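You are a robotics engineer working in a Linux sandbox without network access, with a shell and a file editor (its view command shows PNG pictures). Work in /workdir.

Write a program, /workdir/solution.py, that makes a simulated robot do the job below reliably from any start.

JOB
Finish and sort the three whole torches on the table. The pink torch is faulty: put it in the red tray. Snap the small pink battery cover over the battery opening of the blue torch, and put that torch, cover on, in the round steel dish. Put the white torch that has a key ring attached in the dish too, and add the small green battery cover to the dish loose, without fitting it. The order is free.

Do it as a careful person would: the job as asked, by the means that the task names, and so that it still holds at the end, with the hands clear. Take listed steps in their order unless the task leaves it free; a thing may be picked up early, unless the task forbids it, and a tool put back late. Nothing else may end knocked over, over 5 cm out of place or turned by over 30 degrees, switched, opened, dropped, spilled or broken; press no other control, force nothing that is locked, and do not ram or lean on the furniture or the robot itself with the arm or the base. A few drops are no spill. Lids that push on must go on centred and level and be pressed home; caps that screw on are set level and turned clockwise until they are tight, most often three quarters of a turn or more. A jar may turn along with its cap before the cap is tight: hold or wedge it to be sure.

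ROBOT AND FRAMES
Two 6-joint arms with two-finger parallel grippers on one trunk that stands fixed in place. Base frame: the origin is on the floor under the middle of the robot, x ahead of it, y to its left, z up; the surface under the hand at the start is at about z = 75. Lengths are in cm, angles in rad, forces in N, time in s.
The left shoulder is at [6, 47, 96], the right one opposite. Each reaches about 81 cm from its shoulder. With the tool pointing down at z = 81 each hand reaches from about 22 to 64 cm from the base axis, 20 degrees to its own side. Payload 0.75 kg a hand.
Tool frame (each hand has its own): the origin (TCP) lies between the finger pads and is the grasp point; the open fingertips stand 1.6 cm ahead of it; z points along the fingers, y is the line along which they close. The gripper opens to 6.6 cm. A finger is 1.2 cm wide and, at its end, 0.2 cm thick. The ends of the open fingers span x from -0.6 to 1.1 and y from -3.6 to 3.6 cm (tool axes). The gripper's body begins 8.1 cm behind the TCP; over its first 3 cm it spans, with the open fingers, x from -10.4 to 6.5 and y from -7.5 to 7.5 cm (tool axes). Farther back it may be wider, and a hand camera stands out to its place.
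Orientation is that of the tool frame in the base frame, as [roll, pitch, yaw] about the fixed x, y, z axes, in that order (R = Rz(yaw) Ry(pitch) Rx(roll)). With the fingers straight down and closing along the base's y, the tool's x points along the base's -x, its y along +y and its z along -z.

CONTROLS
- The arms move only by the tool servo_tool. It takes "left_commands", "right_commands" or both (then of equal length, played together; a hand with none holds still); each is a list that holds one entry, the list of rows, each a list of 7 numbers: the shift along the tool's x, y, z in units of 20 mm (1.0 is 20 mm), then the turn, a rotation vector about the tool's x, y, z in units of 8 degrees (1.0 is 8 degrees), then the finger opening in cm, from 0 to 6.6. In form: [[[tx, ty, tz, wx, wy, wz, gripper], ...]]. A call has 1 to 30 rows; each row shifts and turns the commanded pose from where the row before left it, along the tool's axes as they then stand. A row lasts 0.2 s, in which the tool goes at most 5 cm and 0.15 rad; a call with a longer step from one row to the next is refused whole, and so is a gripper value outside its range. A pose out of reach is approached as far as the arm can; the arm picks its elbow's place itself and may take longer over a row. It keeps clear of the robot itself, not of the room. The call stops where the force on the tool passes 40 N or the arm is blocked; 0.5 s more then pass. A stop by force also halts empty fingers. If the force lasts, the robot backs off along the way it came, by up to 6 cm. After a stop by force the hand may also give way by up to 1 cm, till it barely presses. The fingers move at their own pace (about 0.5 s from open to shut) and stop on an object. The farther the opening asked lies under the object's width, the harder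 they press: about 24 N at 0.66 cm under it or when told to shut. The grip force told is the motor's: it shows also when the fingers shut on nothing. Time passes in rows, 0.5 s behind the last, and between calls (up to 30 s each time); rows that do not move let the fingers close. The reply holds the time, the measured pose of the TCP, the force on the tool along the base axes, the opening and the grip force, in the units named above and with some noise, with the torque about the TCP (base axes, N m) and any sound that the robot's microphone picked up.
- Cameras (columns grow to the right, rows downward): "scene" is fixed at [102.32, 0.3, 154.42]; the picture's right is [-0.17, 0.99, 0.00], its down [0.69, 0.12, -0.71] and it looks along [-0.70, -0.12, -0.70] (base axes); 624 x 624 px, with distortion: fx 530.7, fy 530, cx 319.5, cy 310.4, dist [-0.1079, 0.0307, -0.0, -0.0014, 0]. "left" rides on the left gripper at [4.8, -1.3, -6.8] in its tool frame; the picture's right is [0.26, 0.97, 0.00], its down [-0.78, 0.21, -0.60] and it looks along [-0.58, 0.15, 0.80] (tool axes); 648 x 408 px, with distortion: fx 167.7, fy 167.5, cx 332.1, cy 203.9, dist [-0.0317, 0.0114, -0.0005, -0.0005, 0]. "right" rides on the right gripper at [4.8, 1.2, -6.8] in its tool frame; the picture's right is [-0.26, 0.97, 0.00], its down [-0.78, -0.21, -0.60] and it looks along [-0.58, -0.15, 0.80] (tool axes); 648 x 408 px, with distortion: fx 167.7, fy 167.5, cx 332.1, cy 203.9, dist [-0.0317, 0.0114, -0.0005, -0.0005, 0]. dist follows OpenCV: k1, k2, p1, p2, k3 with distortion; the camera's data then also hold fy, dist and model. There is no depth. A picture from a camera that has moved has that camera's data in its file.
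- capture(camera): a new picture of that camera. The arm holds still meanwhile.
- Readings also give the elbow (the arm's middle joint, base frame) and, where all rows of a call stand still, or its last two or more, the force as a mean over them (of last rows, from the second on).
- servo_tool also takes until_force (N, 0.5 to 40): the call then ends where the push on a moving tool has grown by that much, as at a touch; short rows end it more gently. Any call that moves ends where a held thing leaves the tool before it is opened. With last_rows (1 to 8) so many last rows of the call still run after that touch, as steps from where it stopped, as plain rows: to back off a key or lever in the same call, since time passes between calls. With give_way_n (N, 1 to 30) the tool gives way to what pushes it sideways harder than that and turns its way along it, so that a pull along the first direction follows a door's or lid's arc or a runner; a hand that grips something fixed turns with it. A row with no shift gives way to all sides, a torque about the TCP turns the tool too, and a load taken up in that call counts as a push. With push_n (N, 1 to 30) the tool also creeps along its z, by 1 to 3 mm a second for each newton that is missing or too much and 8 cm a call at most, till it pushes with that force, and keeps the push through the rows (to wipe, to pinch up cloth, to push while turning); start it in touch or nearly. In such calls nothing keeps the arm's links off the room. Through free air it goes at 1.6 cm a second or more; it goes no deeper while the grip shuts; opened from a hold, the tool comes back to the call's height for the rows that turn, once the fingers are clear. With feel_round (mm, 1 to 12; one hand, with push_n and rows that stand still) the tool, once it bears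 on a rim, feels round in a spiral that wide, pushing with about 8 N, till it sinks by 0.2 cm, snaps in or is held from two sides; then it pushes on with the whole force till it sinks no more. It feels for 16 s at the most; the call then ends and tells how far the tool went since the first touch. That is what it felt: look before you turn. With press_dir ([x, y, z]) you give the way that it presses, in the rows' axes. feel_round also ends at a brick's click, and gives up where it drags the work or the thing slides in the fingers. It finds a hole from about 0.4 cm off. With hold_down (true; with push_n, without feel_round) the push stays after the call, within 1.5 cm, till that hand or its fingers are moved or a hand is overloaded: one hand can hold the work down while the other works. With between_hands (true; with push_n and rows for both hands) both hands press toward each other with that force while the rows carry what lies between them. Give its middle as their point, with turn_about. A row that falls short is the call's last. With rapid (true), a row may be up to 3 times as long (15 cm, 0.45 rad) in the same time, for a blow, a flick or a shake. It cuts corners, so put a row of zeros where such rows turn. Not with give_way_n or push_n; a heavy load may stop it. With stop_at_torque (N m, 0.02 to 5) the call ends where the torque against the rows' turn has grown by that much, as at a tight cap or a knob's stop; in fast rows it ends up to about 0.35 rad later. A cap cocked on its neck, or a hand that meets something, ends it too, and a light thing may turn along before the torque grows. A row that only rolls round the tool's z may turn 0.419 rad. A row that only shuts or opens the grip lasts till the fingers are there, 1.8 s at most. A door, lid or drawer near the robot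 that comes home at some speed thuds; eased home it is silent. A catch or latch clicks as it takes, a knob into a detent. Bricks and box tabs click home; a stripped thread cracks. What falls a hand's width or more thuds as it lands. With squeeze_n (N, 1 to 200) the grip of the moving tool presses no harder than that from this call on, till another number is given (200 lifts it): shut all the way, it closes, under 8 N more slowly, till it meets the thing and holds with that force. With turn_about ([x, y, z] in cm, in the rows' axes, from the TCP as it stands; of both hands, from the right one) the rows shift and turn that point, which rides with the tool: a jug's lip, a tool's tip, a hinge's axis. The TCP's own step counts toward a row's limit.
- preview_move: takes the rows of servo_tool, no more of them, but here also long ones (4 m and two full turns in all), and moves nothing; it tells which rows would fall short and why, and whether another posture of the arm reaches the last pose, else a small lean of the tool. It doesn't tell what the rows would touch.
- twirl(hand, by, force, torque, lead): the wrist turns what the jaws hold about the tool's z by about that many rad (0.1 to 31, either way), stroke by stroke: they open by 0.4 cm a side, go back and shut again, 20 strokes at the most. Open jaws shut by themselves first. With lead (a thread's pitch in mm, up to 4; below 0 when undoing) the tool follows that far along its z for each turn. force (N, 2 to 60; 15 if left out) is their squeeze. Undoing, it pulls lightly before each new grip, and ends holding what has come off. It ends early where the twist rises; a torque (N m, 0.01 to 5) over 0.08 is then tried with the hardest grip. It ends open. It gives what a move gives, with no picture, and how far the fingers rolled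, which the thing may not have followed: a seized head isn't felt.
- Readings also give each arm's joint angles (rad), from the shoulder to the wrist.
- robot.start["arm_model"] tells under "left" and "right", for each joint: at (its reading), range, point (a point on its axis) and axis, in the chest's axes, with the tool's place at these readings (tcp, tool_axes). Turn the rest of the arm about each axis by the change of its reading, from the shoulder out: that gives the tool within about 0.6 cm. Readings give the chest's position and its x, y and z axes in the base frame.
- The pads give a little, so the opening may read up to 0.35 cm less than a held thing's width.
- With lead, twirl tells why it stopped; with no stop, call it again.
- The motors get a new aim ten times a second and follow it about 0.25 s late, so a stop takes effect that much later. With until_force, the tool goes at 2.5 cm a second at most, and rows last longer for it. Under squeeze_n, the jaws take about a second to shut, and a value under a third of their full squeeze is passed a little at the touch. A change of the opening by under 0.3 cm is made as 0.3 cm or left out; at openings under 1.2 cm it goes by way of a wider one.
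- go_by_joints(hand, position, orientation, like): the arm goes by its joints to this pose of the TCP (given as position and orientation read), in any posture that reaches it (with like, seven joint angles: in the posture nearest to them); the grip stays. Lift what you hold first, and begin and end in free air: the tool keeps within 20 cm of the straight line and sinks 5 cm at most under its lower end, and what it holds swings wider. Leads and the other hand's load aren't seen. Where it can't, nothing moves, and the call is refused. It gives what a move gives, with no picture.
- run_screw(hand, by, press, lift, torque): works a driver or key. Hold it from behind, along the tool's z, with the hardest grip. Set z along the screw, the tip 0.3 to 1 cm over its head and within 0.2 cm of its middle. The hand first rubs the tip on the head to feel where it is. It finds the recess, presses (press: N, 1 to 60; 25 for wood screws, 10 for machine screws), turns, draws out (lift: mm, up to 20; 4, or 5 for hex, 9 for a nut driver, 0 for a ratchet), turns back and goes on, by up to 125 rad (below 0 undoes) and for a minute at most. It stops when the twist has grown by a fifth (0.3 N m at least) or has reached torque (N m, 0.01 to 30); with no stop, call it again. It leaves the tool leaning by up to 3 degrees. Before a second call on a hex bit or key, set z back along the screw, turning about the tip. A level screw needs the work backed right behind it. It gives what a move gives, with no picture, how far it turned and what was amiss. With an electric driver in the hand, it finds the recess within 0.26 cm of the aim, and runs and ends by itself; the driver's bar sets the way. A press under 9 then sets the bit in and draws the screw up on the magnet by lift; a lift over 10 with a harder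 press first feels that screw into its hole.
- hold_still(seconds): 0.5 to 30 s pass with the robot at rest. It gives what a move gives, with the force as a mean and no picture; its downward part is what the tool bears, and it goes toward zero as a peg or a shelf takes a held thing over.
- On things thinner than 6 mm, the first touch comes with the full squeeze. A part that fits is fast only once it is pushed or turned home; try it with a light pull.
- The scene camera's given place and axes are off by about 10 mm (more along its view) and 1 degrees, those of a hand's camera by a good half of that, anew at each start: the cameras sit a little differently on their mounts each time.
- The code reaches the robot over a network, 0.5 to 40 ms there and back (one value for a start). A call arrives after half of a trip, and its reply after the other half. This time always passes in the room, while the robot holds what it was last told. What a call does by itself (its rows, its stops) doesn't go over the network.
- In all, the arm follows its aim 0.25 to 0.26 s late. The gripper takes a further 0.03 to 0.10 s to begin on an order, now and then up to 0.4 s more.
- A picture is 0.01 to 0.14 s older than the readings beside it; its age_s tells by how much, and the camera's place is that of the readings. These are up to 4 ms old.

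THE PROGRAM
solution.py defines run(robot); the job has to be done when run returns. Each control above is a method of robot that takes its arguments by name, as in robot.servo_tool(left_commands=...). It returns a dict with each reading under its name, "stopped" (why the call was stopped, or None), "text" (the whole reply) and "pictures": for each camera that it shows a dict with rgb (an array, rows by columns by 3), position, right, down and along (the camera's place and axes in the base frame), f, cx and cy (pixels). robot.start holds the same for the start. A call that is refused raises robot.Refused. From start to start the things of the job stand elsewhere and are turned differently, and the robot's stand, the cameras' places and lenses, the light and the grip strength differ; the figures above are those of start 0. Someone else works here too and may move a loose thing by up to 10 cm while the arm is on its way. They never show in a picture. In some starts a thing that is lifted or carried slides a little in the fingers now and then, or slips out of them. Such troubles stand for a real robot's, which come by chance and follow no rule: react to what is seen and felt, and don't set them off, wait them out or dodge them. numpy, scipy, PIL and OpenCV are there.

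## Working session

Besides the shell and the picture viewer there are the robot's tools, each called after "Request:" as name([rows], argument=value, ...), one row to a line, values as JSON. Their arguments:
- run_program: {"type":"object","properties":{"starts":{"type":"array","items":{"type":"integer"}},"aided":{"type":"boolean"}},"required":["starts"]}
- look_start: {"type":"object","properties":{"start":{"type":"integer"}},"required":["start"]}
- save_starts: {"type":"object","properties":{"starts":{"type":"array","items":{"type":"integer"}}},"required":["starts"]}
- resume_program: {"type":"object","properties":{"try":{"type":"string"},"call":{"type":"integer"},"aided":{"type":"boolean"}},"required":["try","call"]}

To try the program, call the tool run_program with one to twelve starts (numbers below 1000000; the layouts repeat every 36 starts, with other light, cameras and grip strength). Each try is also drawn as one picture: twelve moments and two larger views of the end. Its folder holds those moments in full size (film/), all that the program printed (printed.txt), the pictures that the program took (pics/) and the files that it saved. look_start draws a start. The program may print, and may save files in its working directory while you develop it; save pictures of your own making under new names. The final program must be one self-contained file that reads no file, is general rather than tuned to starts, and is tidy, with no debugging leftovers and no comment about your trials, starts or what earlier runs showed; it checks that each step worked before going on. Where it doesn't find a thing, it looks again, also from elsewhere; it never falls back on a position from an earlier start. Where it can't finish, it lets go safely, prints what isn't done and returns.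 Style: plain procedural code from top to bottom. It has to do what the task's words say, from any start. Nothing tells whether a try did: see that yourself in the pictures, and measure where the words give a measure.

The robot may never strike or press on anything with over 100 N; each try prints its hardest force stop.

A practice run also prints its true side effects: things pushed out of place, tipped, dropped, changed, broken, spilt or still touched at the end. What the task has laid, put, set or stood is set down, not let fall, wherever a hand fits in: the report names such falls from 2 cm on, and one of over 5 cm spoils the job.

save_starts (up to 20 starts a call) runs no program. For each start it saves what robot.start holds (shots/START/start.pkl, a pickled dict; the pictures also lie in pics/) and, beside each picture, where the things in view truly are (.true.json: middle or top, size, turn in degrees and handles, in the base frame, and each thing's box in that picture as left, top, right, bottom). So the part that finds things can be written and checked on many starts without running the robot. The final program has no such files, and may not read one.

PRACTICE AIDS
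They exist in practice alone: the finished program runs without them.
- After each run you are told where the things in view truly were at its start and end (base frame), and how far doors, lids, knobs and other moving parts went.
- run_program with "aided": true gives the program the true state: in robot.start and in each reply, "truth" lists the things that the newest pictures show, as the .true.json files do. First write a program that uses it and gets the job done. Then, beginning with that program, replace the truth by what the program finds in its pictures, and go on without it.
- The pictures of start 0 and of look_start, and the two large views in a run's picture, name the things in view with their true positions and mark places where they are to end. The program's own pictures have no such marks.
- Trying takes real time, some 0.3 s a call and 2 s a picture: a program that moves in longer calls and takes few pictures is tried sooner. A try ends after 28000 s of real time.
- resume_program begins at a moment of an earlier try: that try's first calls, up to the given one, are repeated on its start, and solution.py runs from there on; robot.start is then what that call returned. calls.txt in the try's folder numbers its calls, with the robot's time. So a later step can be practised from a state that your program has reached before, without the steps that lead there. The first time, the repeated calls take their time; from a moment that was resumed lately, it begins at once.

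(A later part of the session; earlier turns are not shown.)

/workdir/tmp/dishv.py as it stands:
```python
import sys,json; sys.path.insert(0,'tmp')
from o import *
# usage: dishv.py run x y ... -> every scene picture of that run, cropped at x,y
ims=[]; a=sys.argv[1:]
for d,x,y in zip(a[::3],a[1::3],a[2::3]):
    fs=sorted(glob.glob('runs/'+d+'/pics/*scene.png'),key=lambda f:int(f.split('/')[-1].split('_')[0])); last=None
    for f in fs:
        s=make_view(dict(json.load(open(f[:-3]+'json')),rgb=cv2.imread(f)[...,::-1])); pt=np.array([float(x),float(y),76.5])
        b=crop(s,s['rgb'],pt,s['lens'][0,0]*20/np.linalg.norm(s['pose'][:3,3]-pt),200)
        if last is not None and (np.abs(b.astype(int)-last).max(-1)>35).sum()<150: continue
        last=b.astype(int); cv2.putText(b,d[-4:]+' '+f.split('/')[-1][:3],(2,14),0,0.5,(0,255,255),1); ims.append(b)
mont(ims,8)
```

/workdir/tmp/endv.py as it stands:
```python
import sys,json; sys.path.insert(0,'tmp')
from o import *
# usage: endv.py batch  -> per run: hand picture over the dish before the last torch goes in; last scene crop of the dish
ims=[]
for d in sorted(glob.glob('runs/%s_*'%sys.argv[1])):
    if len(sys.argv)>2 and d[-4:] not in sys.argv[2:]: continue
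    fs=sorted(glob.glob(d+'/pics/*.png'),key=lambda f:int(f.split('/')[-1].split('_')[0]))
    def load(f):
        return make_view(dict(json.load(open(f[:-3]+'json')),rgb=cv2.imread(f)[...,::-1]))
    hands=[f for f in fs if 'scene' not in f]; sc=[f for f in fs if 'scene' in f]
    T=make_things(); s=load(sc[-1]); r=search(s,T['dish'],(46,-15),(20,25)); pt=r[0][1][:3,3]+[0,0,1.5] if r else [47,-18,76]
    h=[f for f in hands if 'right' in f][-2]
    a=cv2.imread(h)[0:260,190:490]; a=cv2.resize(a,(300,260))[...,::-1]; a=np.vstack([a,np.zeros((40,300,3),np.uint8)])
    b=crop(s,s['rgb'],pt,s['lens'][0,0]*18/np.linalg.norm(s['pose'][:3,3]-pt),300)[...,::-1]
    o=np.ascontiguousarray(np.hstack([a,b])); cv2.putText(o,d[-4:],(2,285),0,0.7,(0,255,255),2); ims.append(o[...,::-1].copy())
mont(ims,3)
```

Request:
run_program(starts=[3036,3037,3038,3039,3040,3041,3042,3043,3044,3045,3046,3047])

```text
start 3036: the program ran to its end; ended at 613 s after 283 calls; force stops 0; side effects: none; picture: runs/101_start3036/film.png
truly, at the start (base frame, cm): torch middle [53.6, 12.1, 76.5], turned 139.0 degrees; red reject tray middle [29.0, 20.5, 76.7], turned 102.0 degrees; covered torch middle [41.9, -3.9, 76.5], turned 96.0 degrees; steel parts dish middle [47.5, -19.2, 76.7], turned -158.0 degrees; battery cover middle [26.5, -19.2, 75.2], turned 7.0 degrees; torch middle [69.9, -27.8, 76.2], turned -69.0 degrees; battery cover middle [40.0, 5.0, 75.2], turned 90.0 degrees; mating upper half middle [62.0, 8.8, 75.7], turned 41.0 degrees; lower shell middle [63.5, 4.9, 75.7], turned 71.0 degrees; light module middle [63.4, -1.1, 75.7], turned -131.0 degrees; mating upper half middle [68.0, 4.4, 75.7], turned -166.0 degrees; mating upper half middle [69.9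, 8.5, 75.5], turned 161.0 degrees; light module middle [63.1, -6.9, 75.5], turned -96.0 degrees; light module middle [66.6, -2.7, 75.7], turned -106.0 degrees; mating upper half middle [69.1, 1.4, 75.9], turned 112.0 degrees; press ram middle [64.0, 42.0, 91.0], slid to -0.0 (shut 0.0, open 5.2)
truly, at the end (base frame, cm): torch middle [26.4, 19.6, 76.6], turned 122.0 degrees; red reject tray middle [29.0, 20.5, 76.7], turned 102.0 degrees; covered torch middle [48.5, -21.4, 76.9], turned 42.0 degrees; steel parts dish middle [47.5, -19.2, 76.7], turned -158.0 degrees; battery cover middle [47.5, -19.2, 75.6], turned 29.0 degrees; torch middle [46.9, -17.9, 76.6], turned 13.0 degrees; press lever middle [58.9, 46.2, 100.2], turned to -0.0 degrees (shut 0.0, open 100.0); battery cover middle [47.7, -21.5, 78.8], turned 45.0 degrees; press ram middle [64.0, 42.0, 91.0], slid to -0.0 (shut 0.0, open 5.2); screw jar middle [51.0, 61.0, 78.0], turned 90.0 degrees; microfibre cloth middle [34.8, -71.3, 75.3], its own corners [[45.7, -81.5, 75.3], [45.2, -61.0, 75.3], [24.6, -61.5, 75.3], [25.1, -81.9, 75.4]], 100% lying open
truly, parts that move: press ram slides from 0 (shut) to 52 (open) mm: -0 at the start, -0 to -0 on the way, -0 at the end; press lever turns from 0 (shut) to 100 (open) degrees: -0 at the start, -0 to -0 on the way, -0 at the end; tuck box lid turns from 0 (shut) to 150 (open) degrees: -0 at the start, -0 to -0 on the way, -0 at the end; torch button slides from 0 (shut) to 1 (open) mm: -0 at the start, -0 to -0 on the way, -0 at the end

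start 3037: the program ran to its end; ended at 800 s after 396 calls; force stops 0; side effects: none; picture: runs/101_start3037/film.png
truly, at the start (base frame, cm): torch middle [41.8, -3.4, 76.5], turned -134.0 degrees; red reject tray middle [38.6, 27.9, 76.7], turned -165.0 degrees; covered torch middle [32.6, -16.2, 76.5], turned -13.0 degrees; steel parts dish middle [49.4, -14.9, 76.7], turned -90.0 degrees; battery cover middle [24.2, -30.7, 75.2], turned -31.0 degrees; torch middle [64.9, -32.9, 76.2], turned -69.0 degrees; battery cover middle [35.0, 0.0, 75.2], turned 90.0 degrees; mating upper half middle [57.0, 3.8, 75.7], turned 41.0 degrees; lower shell middle [58.5, -0.1, 75.7], turned 71.0 degrees; hair tie middle [66.7, -46.2, 81.1], turned 90.0 degrees; light module middle [58.4, -6.1, 75.7], turned -131.0 degrees; press lever middle [53.9, 41.2, 100.2], turned to -0.0 degrees (shut 0.0, open 100.0); tuck box lid middle [67.0, -47.0, 80.4], turned to -0.0 degrees (shut 0.0, open 150.0); light module middle [58.1, -12.0, 75.5], turned -96.0 degrees; light module middle [62.0, -15.9, 75.5], turned -80.0 degrees; press ram middle [59.0, 37.0, 91.0], slid to -0.0 (shut 0.0, open 5.2)
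truly, at the end (base frame, cm): torch middle [39.5, 29.4, 76.6], turned -33.0 degrees; red reject tray middle [38.6, 27.9, 76.7], turned -165.0 degrees; covered torch middle [51.0, -16.2, 76.9], turned 41.0 degrees; steel parts dish middle [49.4, -14.9, 76.7], turned -90.0 degrees; battery cover middle [49.3, -15.0, 75.6], turned -134.0 degrees; torch middle [48.7, -13.6, 76.8], turned 17.0 degrees; press lever middle [53.9, 41.2, 100.2], turned to -0.0 degrees (shut 0.0, open 100.0); press ram middle [59.0, 37.0, 91.0], slid to -0.0 (shut 0.0, open 5.2); screw jar middle [46.0, 56.0, 78.0], turned 90.0 degrees; battery cover middle [50.3, -16.4, 78.8], turned 41.0 degrees; hair tie middle [66.7, -46.2, 81.1], turned 90.0 degrees; index card middle [51.0, -67.0, 75.1], turned 90.0 degrees; tuck box lid middle [67.0, -47.0, 80.4], turned to -0.0 degrees (shut 0.0, open 150.0)
truly, parts that move: press lever turns from 0 (shut) to 100 (open) degrees: -0 at the start, -0 to -0 on the way, -0 at the end; tuck box lid turns from 0 (shut) to 150 (open) degrees: -0 at the start, -0 to -0 on the way, -0 at the end; press ram slides from 0 (shut) to 52 (open) mm: -0 at the start, -0 to -0 on the way, -0 at the end; screwdriver direction slider slides from 0 (shut) to 7 (open) mm: 0 at the start, 0 to 0 on the way, 0 at the end; screwdriver run key slides from 0 (shut) to 2 (open) mm: -0 at the start, -0 to -0 on the way, -0 at the end; module switch slides from 0 (shut) to 0 (open) mm: -0 at the start, -0 to -0 on the way, -0 at the end; torch button slides from 0 (shut) to 1 (open) mm: -0 at the start, -0 to -0 on the way, -0 at the end
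The pink cover has slipped out of the fingers.

start 3038: the program ran to its end; ended at 556 s after 286 calls; force stops 0; side effects: none; picture: runs/101_start3038/film.png
truly, at the start (base frame, cm): torch middle [49.2, -4.3, 76.5], turned -32.0 degrees; red reject tray middle [30.7, 27.3, 76.7], turned 80.0 degrees; covered torch middle [33.7, -15.8, 76.5], turned 41.0 degrees; steel parts dish middle [46.6, -21.7, 76.7], turned 10.0 degrees; battery cover middle [23.5, -26.6, 75.2], turned 141.0 degrees; torch middle [64.9, -27.9, 76.2], turned -69.0 degrees; battery cover middle [35.0, 5.0, 75.2], turned 90.0 degrees; mating upper half middle [57.0, 8.8, 75.7], turned 41.0 degrees; lower shell middle [58.5, 4.9, 75.7], turned 71.0 degrees; light module middle [58.4, -1.1, 75.7], turned -131.0 degrees; light module middle [58.1, -6.9, 75.5], turned -96.0 degrees; light module middle [61.6, -2.7, 75.7], turned -106.0 degrees; mating upper half middle [63.0, 4.4, 75.7], turned -166.0 degrees; light module middle [62.3, -5.5, 75.7], turned 59.0 degrees; mating upper half middle [64.1, 1.4, 75.9], turned 112.0 degrees; mating upper half middle [64.9, 8.5, 75.5], turned 161.0 degrees
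truly, at the end (base frame, cm): torch middle [30.8, 27.6, 76.9], turned -61.0 degrees; red reject tray middle [30.7, 27.3, 76.7], turned 80.0 degrees; covered torch middle [47.2, -22.9, 76.8], turned 43.0 degrees; steel parts dish middle [46.6, -21.6, 76.7], turned 9.0 degrees; torch middle [46.1, -19.8, 76.8], turned -136.0 degrees; press lever middle [53.9, 46.2, 100.2], turned to -0.0 degrees (shut 0.0, open 100.0); battery cover middle [45.7, -22.6, 78.1], turned 43.0 degrees; press ram middle [59.0, 42.0, 91.0], slid to -0.0 (shut 0.0, open 5.2); screw jar middle [46.0, 61.0, 78.0], turned 90.0 degrees; microfibre cloth middle [29.8, -71.3, 75.3], its own corners [[40.7, -81.5, 75.3], [40.2, -61.0, 75.3], [19.6, -61.5, 75.3], [20.1, -81.9, 75.4]], 100% lying open; index card middle [51.0, -62.0, 75.1], turned 90.0 degrees; hair tie middle [66.7, -41.2, 81.1], turned 90.0 degrees; tuck box lid middle [67.0, -42.0, 80.4], turned to -0.0 degrees (shut 0.0, open 150.0)
truly, parts that move: press lever turns from 0 (shut) to 100 (open) degrees: -0 at the start, -0 to -0 on the way, -0 at the end; press ram slides from 0 (shut) to 52 (open) mm: -0 at the start, -0 to -0 on the way, -0 at the end; screwdriver run key slides from 0 (shut) to 2 (open) mm: -0 at the start, -0 to -0 on the way, -0 at the end; screwdriver direction slider slides from 0 (shut) to 7 (open) mm: 0 at the start, 0 to 0 on the way, 0 at the end; torch button slides from 0 (shut) to 1 (open) mm: -0 at the start, -0 to -0 on the way, -0 at the end; tuck box lid turns from 0 (shut) to 150 (open) degrees: -0 at the start, -0 to -0 on the way, -0 at the end

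start 3039: the program ran to its end; ended at 505 s after 256 calls; force stops 0; side effects: none; picture: runs/101_start3039/film.png
truly, at the start (base frame, cm): torch middle [41.6, 2.1, 76.5], turned 109.0 degrees; red reject tray middle [31.5, 18.7, 76.7], turned 23.0 degrees; covered torch middle [30.9, 4.6, 76.5], turned 97.0 degrees; steel parts dish middle [43.8, -28.6, 76.7], turned -176.0 degrees; battery cover middle [23.9, -23.1, 75.2], turned 97.0 degrees; torch middle [64.9, -32.9, 76.2], turned -69.0 degrees; battery cover middle [35.0, 0.0, 75.2], turned 90.0 degrees; mating upper half middle [57.0, 3.8, 75.7], turned 41.0 degrees; lower shell middle [58.5, -0.1, 75.7], turned 71.0 degrees; light module middle [58.4, -6.1, 75.7], turned -131.0 degrees; light module middle [58.1, -12.0, 75.5], turned -96.0 degrees; mating upper half middle [63.0, -0.7, 75.7], turned -166.0 degrees; light module middle [61.6, -7.7, 75.7], turned -106.0 degrees; mating upper half middle [64.9, 3.5, 75.5], turned 161.0 degrees; mating upper half middle [64.1, -3.7, 75.9], turned 112.0 degrees; light module middle [62.3, -10.5, 75.7], turned 59.0 degrees
truly, at the end (base frame, cm): torch middle [29.4, 17.7, 76.6], turned 120.0 degrees; red reject tray middle [31.5, 18.7, 76.7], turned 23.0 degrees; covered torch middle [44.8, -30.0, 76.6], turned -155.0 degrees; steel parts dish middle [43.8, -28.6, 76.7], turned -176.0 degrees; torch middle [43.2, -27.1, 76.6], turned 26.0 degrees; press lever middle [53.9, 41.2, 100.2], turned to -0.0 degrees (shut 0.0, open 100.0); battery cover middle [44.9, -28.0, 77.2], turned -150.0 degrees; press ram middle [59.0, 37.0, 91.0], slid to -0.0 (shut 0.0, open 5.2); hair tie middle [66.7, -46.2, 81.1], turned 90.0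 degrees; pliers middle [29.9, 73.8, 75.8], turned 180.0 degrees
truly, parts that move: press lever turns from 0 (shut) to 100 (open) degrees: -0 at the start, -0 to -0 on the way, -0 at the end; press ram slides from 0 (shut) to 52 (open) mm: -0 at the start, -0 to -0 on the way, -0 at the end; tuck box lid turns from 0 (shut) to 150 (open) degrees: -0 at the start, -0 to -0 on the way, -0 at the end; screwdriver direction slider slides from 0 (shut) to 7 (open) mm: 0 at the start, 0 to 0 on the way, 0 at the end; screwdriver run key slides from 0 (shut) to 2 (open) mm: -0 at the start, -0 to -0 on the way, -0 at the end; torch button slides from 0 (shut) to 1 (open) mm: -0 at the start, -0 to -0 on the way, -0 at the end; module switch slides from 0 (shut) to 0 (open) mm: -0 at the start, -0 to -0 on the way, -0 at the end
The pink cover has slipped out of the fingers.

start 3040: the program ran to its end; ended at 466 s after 240 calls; force stops 0; side effects: none; picture: runs/101_start3040/film.png
truly, at the start (base frame, cm): torch middle [46.9, 17.9, 76.5], turned 156.0 degrees; red reject tray middle [28.9, 29.7, 76.7], turned -144.0 degrees; covered torch middle [29.1, -7.4, 76.5], turned -95.0 degrees; steel parts dish middle [49.9, -19.4, 76.7], turned 115.0 degrees; battery cover middle [28.5, -15.9, 75.2], turned 111.0 degrees; torch middle [64.9, -22.9, 76.2], turned -69.0 degrees; battery cover middle [35.0, 10.0, 75.2], turned 90.0 degrees; mating upper half middle [57.0, 13.8, 75.7], turned 41.0 degrees; lower shell middle [58.5, 9.9, 75.7], turned 71.0 degrees; light module middle [58.4, 3.9, 75.7], turned -131.0 degrees; light module middle [58.1, -1.9, 75.5], turned -96.0 degrees; mating upper half middle [63.0, 9.4, 75.7], turned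 -166.0 degrees; light module middle [62.0, -5.9, 75.5], turned -80.0 degrees; light module middle [61.6, 2.3, 75.7], turned -106.0 degrees; mating upper half middle [64.1, 6.4, 75.9], turned 112.0 degrees; mating upper half middle [64.9, 13.5, 75.5], turned 161.0 degrees
truly, at the end (base frame, cm): torch middle [29.6, 31.8, 76.6], turned 155.0 degrees; red reject tray middle [28.9, 29.7, 76.7], turned -144.0 degrees; covered torch middle [51.5, -20.4, 76.9], turned 41.0 degrees; steel parts dish middle [49.9, -19.4, 76.7], turned 115.0 degrees; torch middle [49.0, -17.8, 76.9], turned 14.0 degrees; press lever middle [53.9, 51.2, 100.2], turned to -0.0 degrees (shut 0.0, open 100.0); press ram middle [59.0, 47.0, 91.0], slid to -0.0 (shut 0.0, open 5.2); battery cover middle [50.7, -20.5, 78.7], turned 39.0 degrees; microfibre cloth middle [29.8, -66.3, 75.3], its own corners [[40.7, -76.5, 75.3], [40.2, -56.0, 75.3], [19.6, -56.5, 75.3], [20.1, -76.9, 75.4]], 100% lying open; index card middle [51.0, -57.0, 75.1], turned 90.0 degrees; hair tie middle [66.7, -36.2, 81.1], turned 90.0 degrees; tuck box lid middle [67.0, -37.0, 80.4], turned to -0.0 degrees (shut 0.0, open 150.0); mating upper half middle [57.0, 13.8, 75.7], turned 41.0 degrees
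truly, parts that move: press lever turns from 0 (shut) to 100 (open) degrees: -0 at the start, -0 to -0 on the way, -0 at the end; press ram slides from 0 (shut) to 52 (open) mm: -0 at the start, -0 to -0 on the way, -0 at the end; screwdriver direction slider slides from 0 (shut) to 7 (open) mm: 0 at the start, 0 to 0 on the way, 0 at the end; tuck box lid turns from 0 (shut) to 150 (open) degrees: -0 at the start, -0 to -0 on the way, -0 at the end; torch button slides from 0 (shut) to 1 (open) mm: -0 at the start, -0 to -0 on the way, -0 at the end; module switch slides from 0 (shut) to 0 (open) mm: -0 at the start, -0 to -0 on the way, -0 at the end

start 3041: the program ran to its end; ended at 490 s after 248 calls; force stops 0; side effects: none; picture: runs/101_start3041/film.png
truly, at the start (base frame, cm): torch middle [50.5, -0.7, 76.5], turned 118.0 degrees; red reject tray middle [41.2, 33.2, 76.7], turned -79.0 degrees; covered torch middle [37.2, -14.0, 76.5], turned 164.0 degrees; steel parts dish middle [53.7, -17.4, 76.7], turned -73.0 degrees; battery cover middle [29.7, -26.7, 75.2], turned 56.0 degrees; torch middle [69.9, -27.9, 76.2], turned -69.0 degrees; battery cover middle [40.0, 5.0, 75.2], turned 90.0 degrees; light module middle [63.1, -7.0, 75.5], turned -96.0 degrees
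truly, at the end (base frame, cm): torch middle [38.9, 32.1, 76.6], turned 140.0 degrees; red reject tray middle [41.2, 33.2, 76.7], turned -79.0 degrees; covered torch middle [55.2, -19.0, 76.9], turned 44.0 degrees; steel parts dish middle [53.7, -17.4, 76.7], turned -73.0 degrees; battery cover middle [53.7, -17.5, 75.6], turned 30.0 degrees; torch middle [53.0, -16.0, 76.7], turned 32.0 degrees; press lever middle [58.9, 46.2, 100.2], turned to -0.0 degrees (shut 0.0, open 100.0); press ram middle [64.0, 42.0, 91.0], slid to -0.0 (shut 0.0, open 5.2); battery cover middle [54.9, -19.8, 78.8], turned 42.0 degrees; screw jar middle [51.0, 61.0, 78.0], turned 90.0 degrees; microfibre cloth middle [34.8, -71.3, 75.3], its own corners [[45.6, -81.5, 75.3], [45.1, -61.1, 75.3], [24.5, -61.5, 75.3], [25.0, -81.9, 75.4]], 100% lying open; index card middle [56.0, -62.0, 75.1], turned 90.0 degrees
truly, parts that move: press lever turns from 0 (shut) to 100 (open) degrees: -0 at the start, -0 to -0 on the way, -0 at the end; press ram slides from 0 (shut) to 52 (open) mm: -0 at the start, -0 to -0 on the way, -0 at the end; screwdriver direction slider slides from 0 (shut) to 7 (open) mm: 0 at the start, 0 to 0 on the way, 0 at the end; tuck box lid turns from 0 (shut) to 150 (open) degrees: -0 at the start, -0 to -0 on the way, -0 at the end; torch button slides from 0 (shut) to 1 (open) mm: -0 at the start, -0 to -0 on the way, -0 at the end

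start 3042: the program ran to its end; ended at 430 s after 224 calls; force stops 0; side effects: none; picture: runs/101_start3042/film.png
truly, at the start (base frame, cm): torch middle [44.8, -0.1, 76.5], turned -176.0 degrees; red reject tray middle [33.2, 16.8, 76.7], turned -111.0 degrees; covered torch middle [24.0, -10.8, 76.5], turned 133.0 degrees; steel parts dish middle [46.3, -21.2, 76.7], turned -115.0 degrees; battery cover middle [28.4, -38.7, 75.2], turned 177.0 degrees; torch middle [59.9, -27.9, 76.2], turned -69.0 degrees; battery cover middle [30.0, 5.0, 75.2], turned 90.0 degrees; mating upper half middle [52.0, 8.8, 75.7], turned 41.0 degrees; lower shell middle [53.5, 4.9, 75.7], turned 71.0 degrees; light module middle [53.4, -1.1, 75.7], turned -131.0 degrees; light module middle [53.1, -7.0, 75.5], turned -96.0 degrees; light module middle [56.6, -2.7, 75.7], turned -106.0 degrees; mating upper half middle [58.0, 4.3, 75.7], turned -166.0 degrees; light module middle [57.3, -5.5, 75.7], turned 59.0 degrees; mating upper half middle [59.1, 1.3, 75.9], turned 112.0 degrees; mating upper half middle [59.9, 8.5, 75.5], turned 161.0 degrees
truly, at the end (base frame, cm): torch middle [34.9, 18.1, 76.6], turned -47.0 degrees; red reject tray middle [33.2, 16.8, 76.7], turned -111.0 degrees; covered torch middle [46.2, -22.4, 76.8], turned 21.0 degrees; steel parts dish middle [46.3, -21.2, 76.7], turned -115.0 degrees; torch middle [45.5, -19.6, 76.7], turned 14.0 degrees; battery cover middle [44.9, -21.5, 78.2], turned 22.0 degrees; hair tie middle [61.7, -41.2, 81.1], turned 90.0 degrees; index card middle [46.0, -62.0, 75.1], turned 90.0 degrees; tuck box lid middle [62.0, -42.0, 80.4], turned to -0.0 degrees (shut 0.0, open 150.0); tuck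 box middle [61.7, -42.0, 77.7], turned 90.0 degrees; microfibre cloth middle [24.8, -71.3, 75.3], its own corners [[35.6, -81.5, 75.3], [35.1, -61.1, 75.3], [14.5, -61.5, 75.3], [15.0, -81.9, 75.4]], 100% lying open; mating upper half middle [52.0, 8.8, 75.7], turned 41.0 degrees
truly, parts that move: press lever turns from 0 (shut) to 100 (open) degrees: -0 at the start, -0 to -0 on the way, -0 at the end; tuck box lid turns from 0 (shut) to 150 (open) degrees: -0 at the start, -0 to -0 on the way, -0 at the end; screwdriver direction slider slides from 0 (shut) to 7 (open) mm: 0 at the start, 0 to 0 on the way, 0 at the end; screwdriver run key slides from 0 (shut) to 2 (open) mm: -0 at the start, -0 to -0 on the way, -0 at the end; press ram slides from 0 (shut) to 52 (open) mm: -0 at the start, -0 to -0 on the way, -0 at the end; module switch slides from 0 (shut) to 0 (open) mm: -0 at the start, -0 to -0 on the way, -0 at the end; torch button slides from 0 (shut) to 1 (open) mm: -0 at the start, -0 to -0 on the way, -0 at the end

start 3043: the program ran to its end; ended at 643 s after 327 calls; force stops 0; side effects: none; picture: runs/101_start3043/film.png
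truly, at the start (base frame, cm): torch middle [49.7, 20.0, 76.5], turned 142.0 degrees; red reject tray middle [32.2, 25.7, 76.7], turned -125.0 degrees; covered torch middle [29.9, 0.2, 76.5], turned -176.0 degrees; steel parts dish middle [48.4, 0.2, 76.7], turned 76.0 degrees; battery cover middle [30.1, -25.8, 75.2], turned 31.0 degrees; torch middle [69.9, -17.9, 76.2], turned -69.0 degrees; battery cover middle [40.0, 15.0, 75.2], turned 90.0 degrees
truly, at the end (base frame, cm): torch middle [34.0, 29.0, 77.0], turned 146.0 degrees; red reject tray middle [32.2, 25.7, 76.7], turned -125.0 degrees; covered torch middle [48.9, -1.4, 76.8], turned 42.0 degrees; steel parts dish middle [48.4, 0.2, 76.7], turned 76.0 degrees; battery cover middle [48.4, 0.2, 75.6], turned 46.0 degrees; torch middle [47.9, 1.3, 76.7], turned 33.0 degrees; microfibre cloth middle [34.8, -61.3, 75.3], its own corners [[45.6, -71.5, 75.3], [45.1, -51.1, 75.3], [24.5, -51.5, 75.3], [25.0, -71.9, 75.4]], 100% lying open; press lever middle [58.9, 56.2, 100.2], turned to -0.0 degrees (shut 0.0, open 100.0); index card middle [56.0, -52.0, 75.1], turned 90.0 degrees; press ram middle [64.0, 52.0, 91.0], slid to -0.0 (shut 0.0, open 5.2)
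truly, parts that move: press lever turns from 0 (shut) to 100 (open) degrees: -0 at the start, -0 to -0 on the way, -0 at the end; press ram slides from 0 (shut) to 52 (open) mm: -0 at the start, -0 to -0 on the way, -0 at the end; tuck box lid turns from 0 (shut) to 150 (open) degrees: -0 at the start, -0 to -0 on the way, -0 at the end; torch button slides from 0 (shut) to 1 (open) mm: -0 at the start, -0 to -0 on the way, -0 at the end

start 3044: the program ran to its end; ended at 520 s after 265 calls; force stops 0; side effects: none; picture: runs/101_start3044/film.png
truly, at the start (base frame, cm): torch middle [46.9, 8.9, 76.5], turned -85.0 degrees; red reject tray middle [36.9, 22.7, 76.7], turned 153.0 degrees; covered torch middle [27.8, 9.3, 76.5], turned -117.0 degrees; steel parts dish middle [45.6, -6.9, 76.7], turned -40.0 degrees; battery cover middle [22.8, -12.5, 75.2], turned -124.0 degrees; torch middle [64.9, -22.9, 76.2], turned -69.0 degrees; battery cover middle [35.0, 10.0, 75.2], turned 90.0 degrees; mating upper half middle [57.0, 13.8, 75.7], turned 41.0 degrees; lower shell middle [58.5, 9.9, 75.7], turned 71.0 degrees; light module middle [58.4, 3.9, 75.7], turned -131.0 degrees; light module middle [58.1, -2.0, 75.5], turned -96.0 degrees; light module middle [61.6, 2.3, 75.7], turned -106.0 degrees; mating upper half middle [63.0, 9.3, 75.7], turned -166.0 degrees; mating upper half middle [64.1, 6.3, 75.9], turned 112.0 degrees; light module middle [62.3, -0.5, 75.7], turned 59.0 degrees; mating upper half middle [64.9, 13.5, 75.5], turned 161.0 degrees
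truly, at the end (base frame, cm): torch middle [37.2, 22.3, 76.9], turned -46.0 degrees; red reject tray middle [36.9, 22.7, 76.7], turned 153.0 degrees; covered torch middle [46.9, -7.2, 76.7], turned 60.0 degrees; steel parts dish middle [45.6, -6.9, 76.7], turned -40.0 degrees; battery cover middle [45.7, -7.0, 75.6], turned -135.0 degrees; torch middle [44.2, -5.4, 76.7], turned -122.0 degrees; press lever middle [53.9, 51.2, 100.2], turned to -0.0 degrees (shut 0.0, open 100.0); press ram middle [59.0, 47.0, 91.0], slid to -0.0 (shut 0.0, open 5.2); microfibre cloth middle [29.8, -66.3, 75.3], its own corners [[40.6, -76.5, 75.3], [40.1, -56.1, 75.3], [19.5, -56.5, 75.3], [20.0, -76.9, 75.4]], 100% lying open; index card middle [51.0, -57.0, 75.1], turned 90.0 degrees; battery cover middle [45.1, -7.2, 77.8], turned 61.0 degrees; torch button middle [43.0, -5.4, 77.1], slid to -0.0 (shut 0.0, open 0.1); hair tie middle [66.7, -36.2, 81.1], turned 90.0 degrees; tuck box lid middle [67.0, -37.0, 80.4], turned to -0.0 degrees (shut 0.0, open 150.0); mating upper half middle [57.0, 13.8, 75.7], turned 41.0 degrees
truly, parts that move: press lever turns from 0 (shut) to 100 (open) degrees: -0 at the start, -0 to -0 on the way, -0 at the end; press ram slides from 0 (shut) to 52 (open) mm: -0 at the start, -0 to -0 on the way, -0 at the end; tuck box lid turns from 0 (shut) to 150 (open) degrees: -0 at the start, -0 to -0 on the way, -0 at the end; screwdriver direction slider slides from 0 (shut) to 7 (open) mm: 0 at the start, 0 to 0 on the way, 0 at the end; torch button slides from 0 (shut) to 1 (open) mm: -0 at the start, -0 to -0 on the way, -0 at the end

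start 3045: the program ran to its end; ended at 600 s after 307 calls; force stops 0; side effects: none; picture: runs/101_start3045/film.png
truly, at the start (base frame, cm): torch middle [44.4, 4.8, 76.5], turned -120.0 degrees; red reject tray middle [37.0, 28.6, 76.7], turned -38.0 degrees; covered torch middle [33.3, -0.4, 76.5], turned -16.0 degrees; steel parts dish middle [51.1, -15.6, 76.7], turned 170.0 degrees; battery cover middle [24.8, -9.5, 75.2], turned -69.0 degrees; torch middle [64.9, -22.9, 76.2], turned -69.0 degrees; battery cover middle [35.0, 10.0, 75.2], turned 90.0 degrees; mating upper half middle [57.0, 13.8, 75.7], turned 41.0 degrees; lower shell middle [58.5, 9.9, 75.7], turned 71.0 degrees; light module middle [58.4, 3.9, 75.7], turned -131.0 degrees; mating upper half middle [63.0, 9.4, 75.7], turned -166.0 degrees; mating upper half middle [64.9, 13.5, 75.5], turned 161.0 degrees; press ram middle [59.0, 47.0, 91.0], slid to -0.0 (shut 0.0, open 5.2); press lever middle [53.9, 51.2, 100.2], turned to -0.0 degrees (shut 0.0, open 100.0); light module middle [58.1, -1.9, 75.5], turned -96.0 degrees; light module middle [61.6, 2.3, 75.7], turned -106.0 degrees
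truly, at the end (base frame, cm): torch middle [37.2, 28.4, 76.9], turned -30.0 degrees; red reject tray middle [37.0, 28.6, 76.7], turned -38.0 degrees; covered torch middle [52.8, -18.0, 76.9], turned 48.0 degrees; steel parts dish middle [51.1, -15.6, 76.7], turned 170.0 degrees; battery cover middle [51.0, -15.7, 75.6], turned -137.0 degrees; torch middle [50.5, -14.4, 76.6], turned 17.0 degrees; press ram middle [59.0, 47.0, 91.0], slid to -0.0 (shut 0.0, open 5.2); battery cover middle [52.7, -18.9, 78.7], turned 49.0 degrees; microfibre cloth middle [29.8, -66.3, 75.3], its own corners [[40.7, -76.5, 75.3], [40.2, -56.0, 75.3], [19.6, -56.5, 75.3], [20.1, -76.9, 75.4]], 100% lying open; index card middle [51.0, -57.0, 75.1], turned 90.0 degrees; hair tie middle [66.7, -36.2, 81.1], turned 90.0 degrees; tuck box lid middle [67.0, -37.0, 80.4], turned to -0.0 degrees (shut 0.0, open 150.0); mating upper half middle [57.0, 13.8, 75.7], turned 41.0 degrees
truly, parts that move: press ram slides from 0 (shut) to 52 (open) mm: -0 at the start, -0 to -0 on the way, -0 at the end; press lever turns from 0 (shut) to 100 (open) degrees: -0 at the start, -0 to -0 on the way, -0 at the end; screwdriver direction slider slides from 0 (shut) to 7 (open) mm: 0 at the start, 0 to 0 on the way, 0 at the end; tuck box lid turns from 0 (shut) to 150 (open) degrees: -0 at the start, -0 to -0 on the way, -0 at the end; module switch slides from 0 (shut) to 0 (open) mm: -0 at the start, -0 to -0 on the way, -0 at the end; torch button slides from 0 (shut) to 1 (open) mm: -0 at the start, -0 to -0 on the way, -0 at the end

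start 3046: the program ran to its end; ended at 633 s after 312 calls; force stops 0; side effects: none; picture: runs/101_start3046/film.png
truly, at the start (base frame, cm): torch middle [47.0, -4.2, 76.5], turned 25.0 degrees; red reject tray middle [40.7, 11.5, 76.7], turned -148.0 degrees; covered torch middle [36.3, -4.6, 76.5], turned 169.0 degrees; steel parts dish middle [47.0, -18.4, 76.7], turned -147.0 degrees; battery cover middle [39.4, -31.0, 75.2], turned -151.0 degrees; torch middle [65.0, -32.9, 76.2], turned -69.0 degrees; battery cover middle [35.0, 0.0, 75.2], turned 90.0 degrees; mating upper half middle [57.0, 3.8, 75.7], turned 41.0 degrees; lower shell middle [58.5, -0.1, 75.7], turned 71.0 degrees; light module middle [58.4, -6.1, 75.7], turned -131.0 degrees; light module middle [58.1, -11.9, 75.5], turned -96.0 degrees; mating upper half middle [63.0, -0.6, 75.7], turned -166.0 degrees; light module middle [61.6, -7.7, 75.7], turned -106.0 degrees; mating upper half middle [64.1, -3.6, 75.9], turned 112.0 degrees; mating upper half middle [64.9, 3.5, 75.5], turned 161.0 degrees; light module middle [62.3, -10.5, 75.7], turned 59.0 degrees
truly, at the end (base frame, cm): torch middle [42.7, 14.9, 77.0], turned 132.0 degrees; red reject tray middle [40.7, 11.5, 76.7], turned -148.0 degrees; covered torch middle [47.2, -19.8, 76.6], turned 48.0 degrees; steel parts dish middle [47.0, -18.4, 76.7], turned -147.0 degrees; torch middle [45.7, -16.3, 76.6], turned -137.0 degrees; press lever middle [53.9, 41.2, 100.2], turned to -0.0 degrees (shut 0.0, open 100.0); press ram middle [59.0, 37.0, 91.0], slid to -0.0 (shut 0.0, open 5.2); battery cover middle [45.2, -19.3, 76.5], turned 48.0 degrees; screw jar middle [46.0, 56.0, 78.0], turned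 90.0 degrees; torch button middle [44.5, -16.0, 76.4], slid to -0.0 (shut 0.0, open 0.1); hair tie middle [66.7, -46.2, 81.1], turned 90.0 degrees
truly, parts that move: press lever turns from 0 (shut) to 100 (open) degrees: -0 at the start, -0 to -0 on the way, -0 at the end; press ram slides from 0 (shut) to 52 (open) mm: -0 at the start, -0 to -0 on the way, -0 at the end; screwdriver run key slides from 0 (shut) to 2 (open) mm: -0 at the start, -0 to -0 on the way, -0 at the end; torch button slides from 0 (shut) to 1 (open) mm: -0 at the start, -0 to -0 on the way, -0 at the end; tuck box lid turns from 0 (shut) to 150 (open) degrees: -0 at the start, -0 to -0 on the way, -0 at the end

start 3047: the program ran to its end; ended at 504 s after 271 calls; force stops 0; side effects: none; picture: runs/101_start3047/film.png
truly, at the start (base frame, cm): torch middle [48.6, -0.7, 76.5], turned -50.0 degrees; red reject tray middle [35.0, 31.8, 76.7], turned 141.0 degrees; covered torch middle [28.0, -0.2, 76.5], turned -85.0 degrees; steel parts dish middle [44.9, -22.2, 76.7], turned 106.0 degrees; battery cover middle [33.4, -30.3, 75.2], turned 88.0 degrees; torch middle [64.9, -27.9, 76.2], turned -69.0 degrees; battery cover middle [35.0, 5.0, 75.2], turned 90.0 degrees; hair tie middle [66.7, -41.2, 81.1], turned 90.0 degrees; tuck box lid middle [67.0, -42.0, 80.4], turned to -0.0 degrees (shut 0.0, open 150.0); light module middle [62.0, -10.9, 75.5], turned -80.0 degrees; light module middle [58.1, -7.0, 75.5], turned -96.0 degrees; mating upper half middle [57.0, 8.8, 75.7], turned 41.0 degrees; lower shell middle [58.5, 4.9, 75.7], turned 71.0 degrees; light module middle [67.7, -15.7, 75.7], turned -17.0 degrees; tuck box middle [66.7, -42.0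, 77.7], turned 90.0 degrees; light module middle [62.3, -5.5, 75.7], turned 59.0 degrees
truly, at the end (base frame, cm): torch middle [36.8, 33.7, 76.6], turned -33.0 degrees; red reject tray middle [35.0, 31.8, 76.7], turned 141.0 degrees; covered torch middle [46.3, -24.2, 76.9], turned 50.0 degrees; steel parts dish middle [44.9, -22.2, 76.7], turned 106.0 degrees; battery cover middle [45.6, -23.1, 75.6], turned 23.0 degrees; torch middle [44.3, -21.2, 76.6], turned -138.0 degrees; press lever middle [53.9, 46.2, 100.2], turned to -0.0 degrees (shut 0.0, open 100.0); battery cover middle [45.6, -24.5, 78.8], turned 51.0 degrees; press ram middle [59.0, 42.0, 91.0], slid to -0.0 (shut 0.0, open 5.2); index card middle [51.0, -62.0, 75.1], turned 90.0 degrees; microfibre cloth middle [29.8, -71.3, 75.3], its own corners [[40.6, -81.5, 75.3], [40.1, -61.1, 75.3], [19.5, -61.5, 75.3], [20.0, -81.9, 75.4]], 100% lying open; hair tie middle [66.7, -41.2, 81.1], turned 90.0 degrees; tuck box lid middle [67.0, -42.0, 80.4], turned to -0.0 degrees (shut 0.0, open 150.0)
truly, parts that move: tuck box lid turns from 0 (shut) to 150 (open) degrees: -0 at the start, -0 to -0 on the way, -0 at the end; press lever turns from 0 (shut) to 100 (open) degrees: -0 at the start, -0 to -0 on the way, -0 at the end; press ram slides from 0 (shut) to 52 (open) mm: -0 at the start, -0 to -0 on the way, -0 at the end; screwdriver direction slider slides from 0 (shut) to 7 (open) mm: 0 at the start, 0 to 0 on the way, 0 at the end; screwdriver run key slides from 0 (shut) to 2 (open) mm: -0 at the start, -0 to -0 on the way, -0 at the end; torch button slides from 0 (shut) to 1 (open) mm: -0 at the start, -0 to -0 on the way, -0 at the end
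```

```bash
cd /workdir && for s in $(seq 3036 3047); do echo "$s: $(cat runs/101_start$s/printed.txt 2>/dev/null | tr '\n' ' ')"; done; python tmp/endv.py 101 && cp tmp/m.png tmp/m_end.png && python tmp/dishv.py 101_start3038 46.6 -21.7 101_start3039 43.8 -28.6 101_start3040 49.9 -19.4 101_start3042 46.3 -21.2 101_start3046 47 -18.4 101_start3043 48.4 0.2; cmp solution.py final_101.py
```

```text
3036: 
3037: The pink cover has slipped out of the fingers. 
3038: 
3039: The pink cover has slipped out of the fingers. 
3040: 
3041: 
3042: 
3043: 
3044: 
3045: 
3046: 
3047: 
```

View /workdir/tmp/m_end.png

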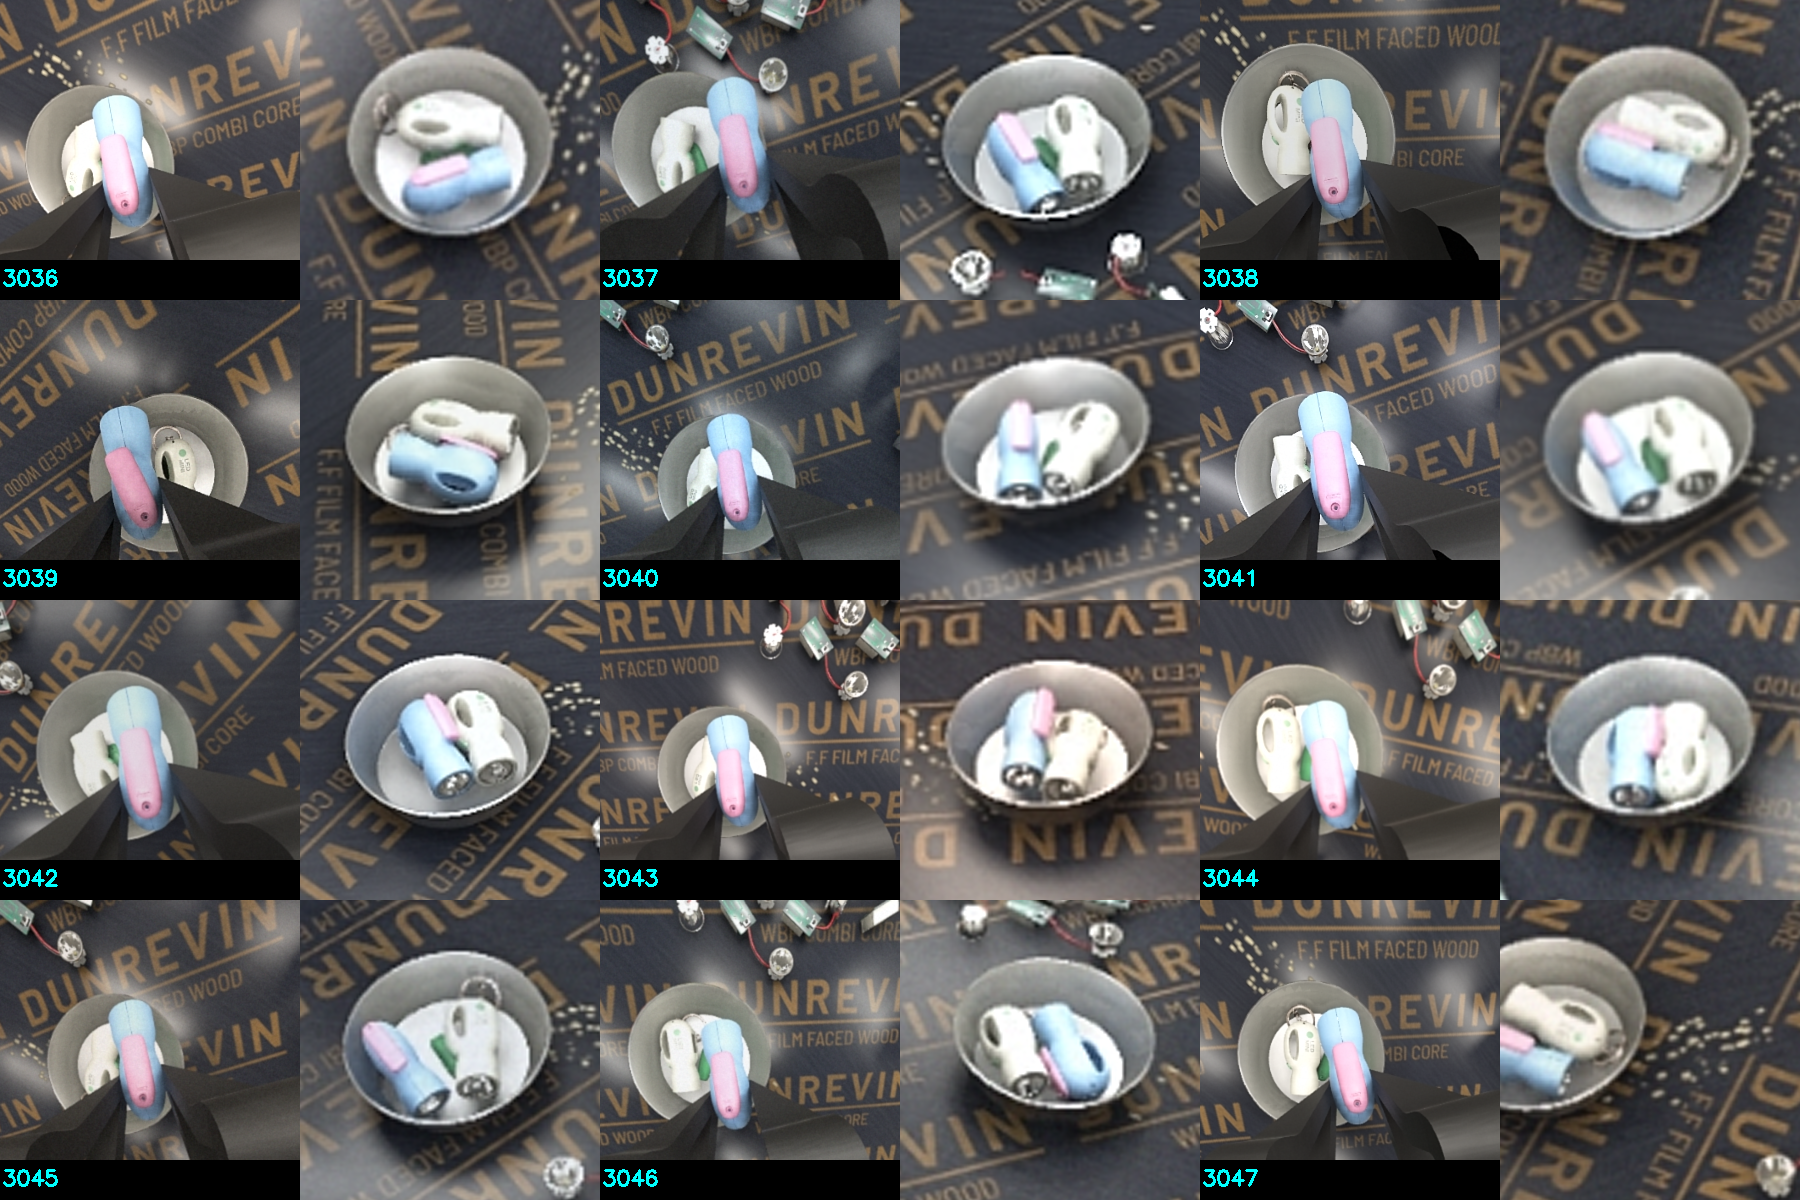

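View /workdir/tmp/m.png

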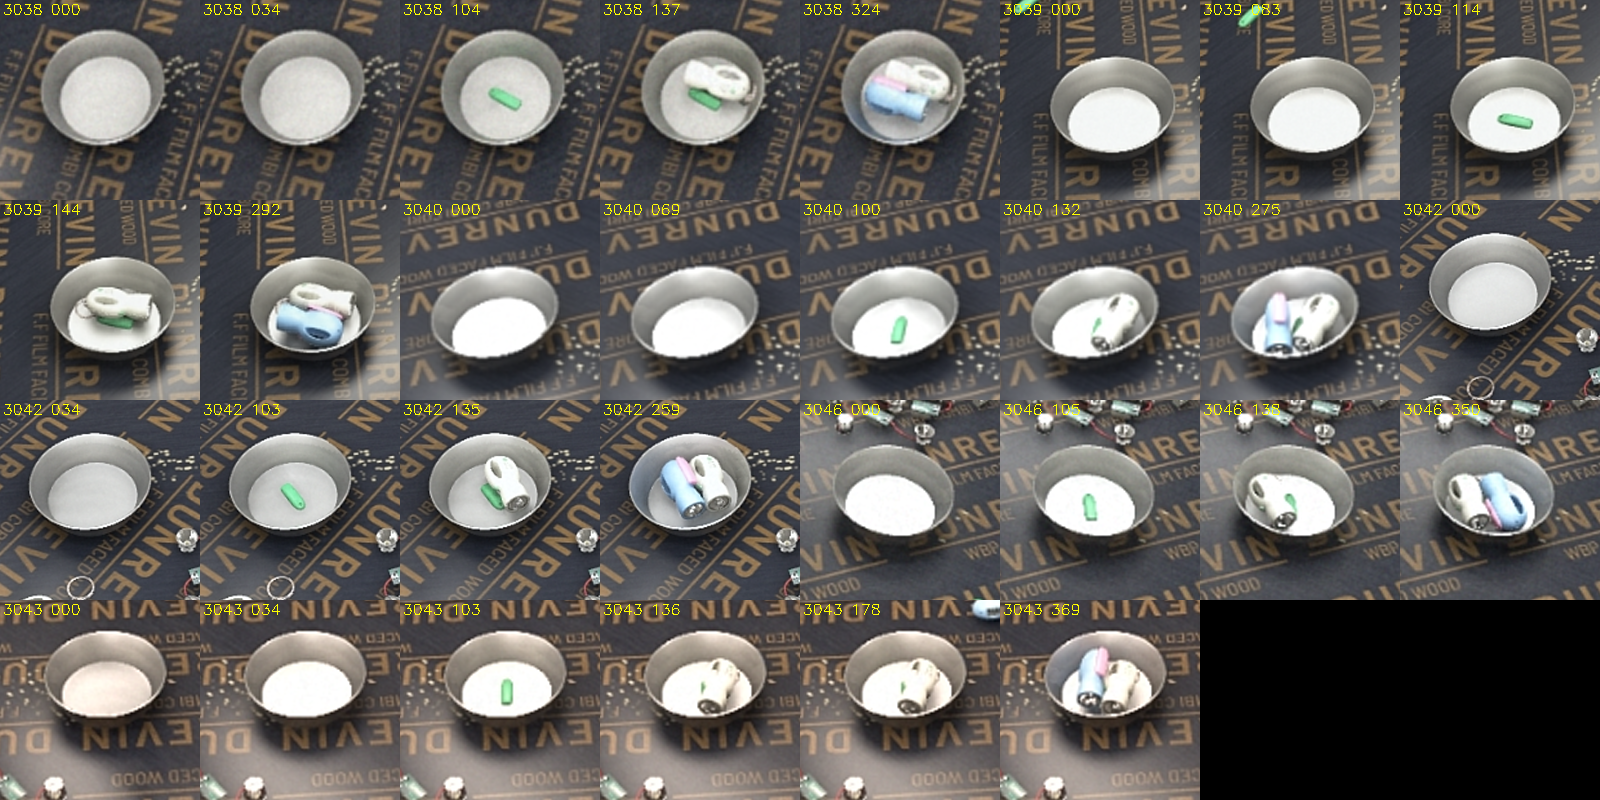

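```bash
cd /workdir && ls runs/101_start3039/pics/*.png | tail -14; python - <<'EOF'
import cv2,glob,numpy as np
fs=sorted(glob.glob('runs/101_start3039/pics/*.png'),key=lambda f:int(f.split('/')[-1].split('_')[0]))
fs=[f for f in fs if 'scene' not in f][-10:]
ims=[]
for f in fs:
    a=cv2.resize(cv2.imread(f)[90:260,250:400],None,fx=2.6,fy=2.6,interpolation=cv2.INTER_CUBIC); cv2.putText(a,f.split('/')[-1][:5],(2,18),0,0.7,(0,255,255),2); ims.append(a)
cv2.imwrite('tmp/m.png',np.vstack([np.hstack(ims[:5]),np.hstack(ims[5:])]))
EOF
grep -h -B3 -A3 "heard: snap" runs/09[2-8]*/trace.txt runs/100*/trace.txt | grep " cover 0" | awk '{print $NF}' | tr -d ']' | sort -n | tr '\n' ' '
```

```text
runs/101_start3039/pics/202_right.png
runs/101_start3039/pics/207_right.png
runs/101_start3039/pics/211_left.png
runs/101_start3039/pics/214_left.png
runs/101_start3039/pics/217_left.png
runs/101_start3039/pics/224_left.png
runs/101_start3039/pics/227_left.png
runs/101_start3039/pics/228_right.png
runs/101_start3039/pics/241_right.png
runs/101_start3039/pics/245_right.png
runs/101_start3039/pics/273_right.png
runs/101_start3039/pics/278_right.png
runs/101_start3039/pics/280_right.png
runs/101_start3039/pics/292_scene.png
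                              0.2 1.6 
```

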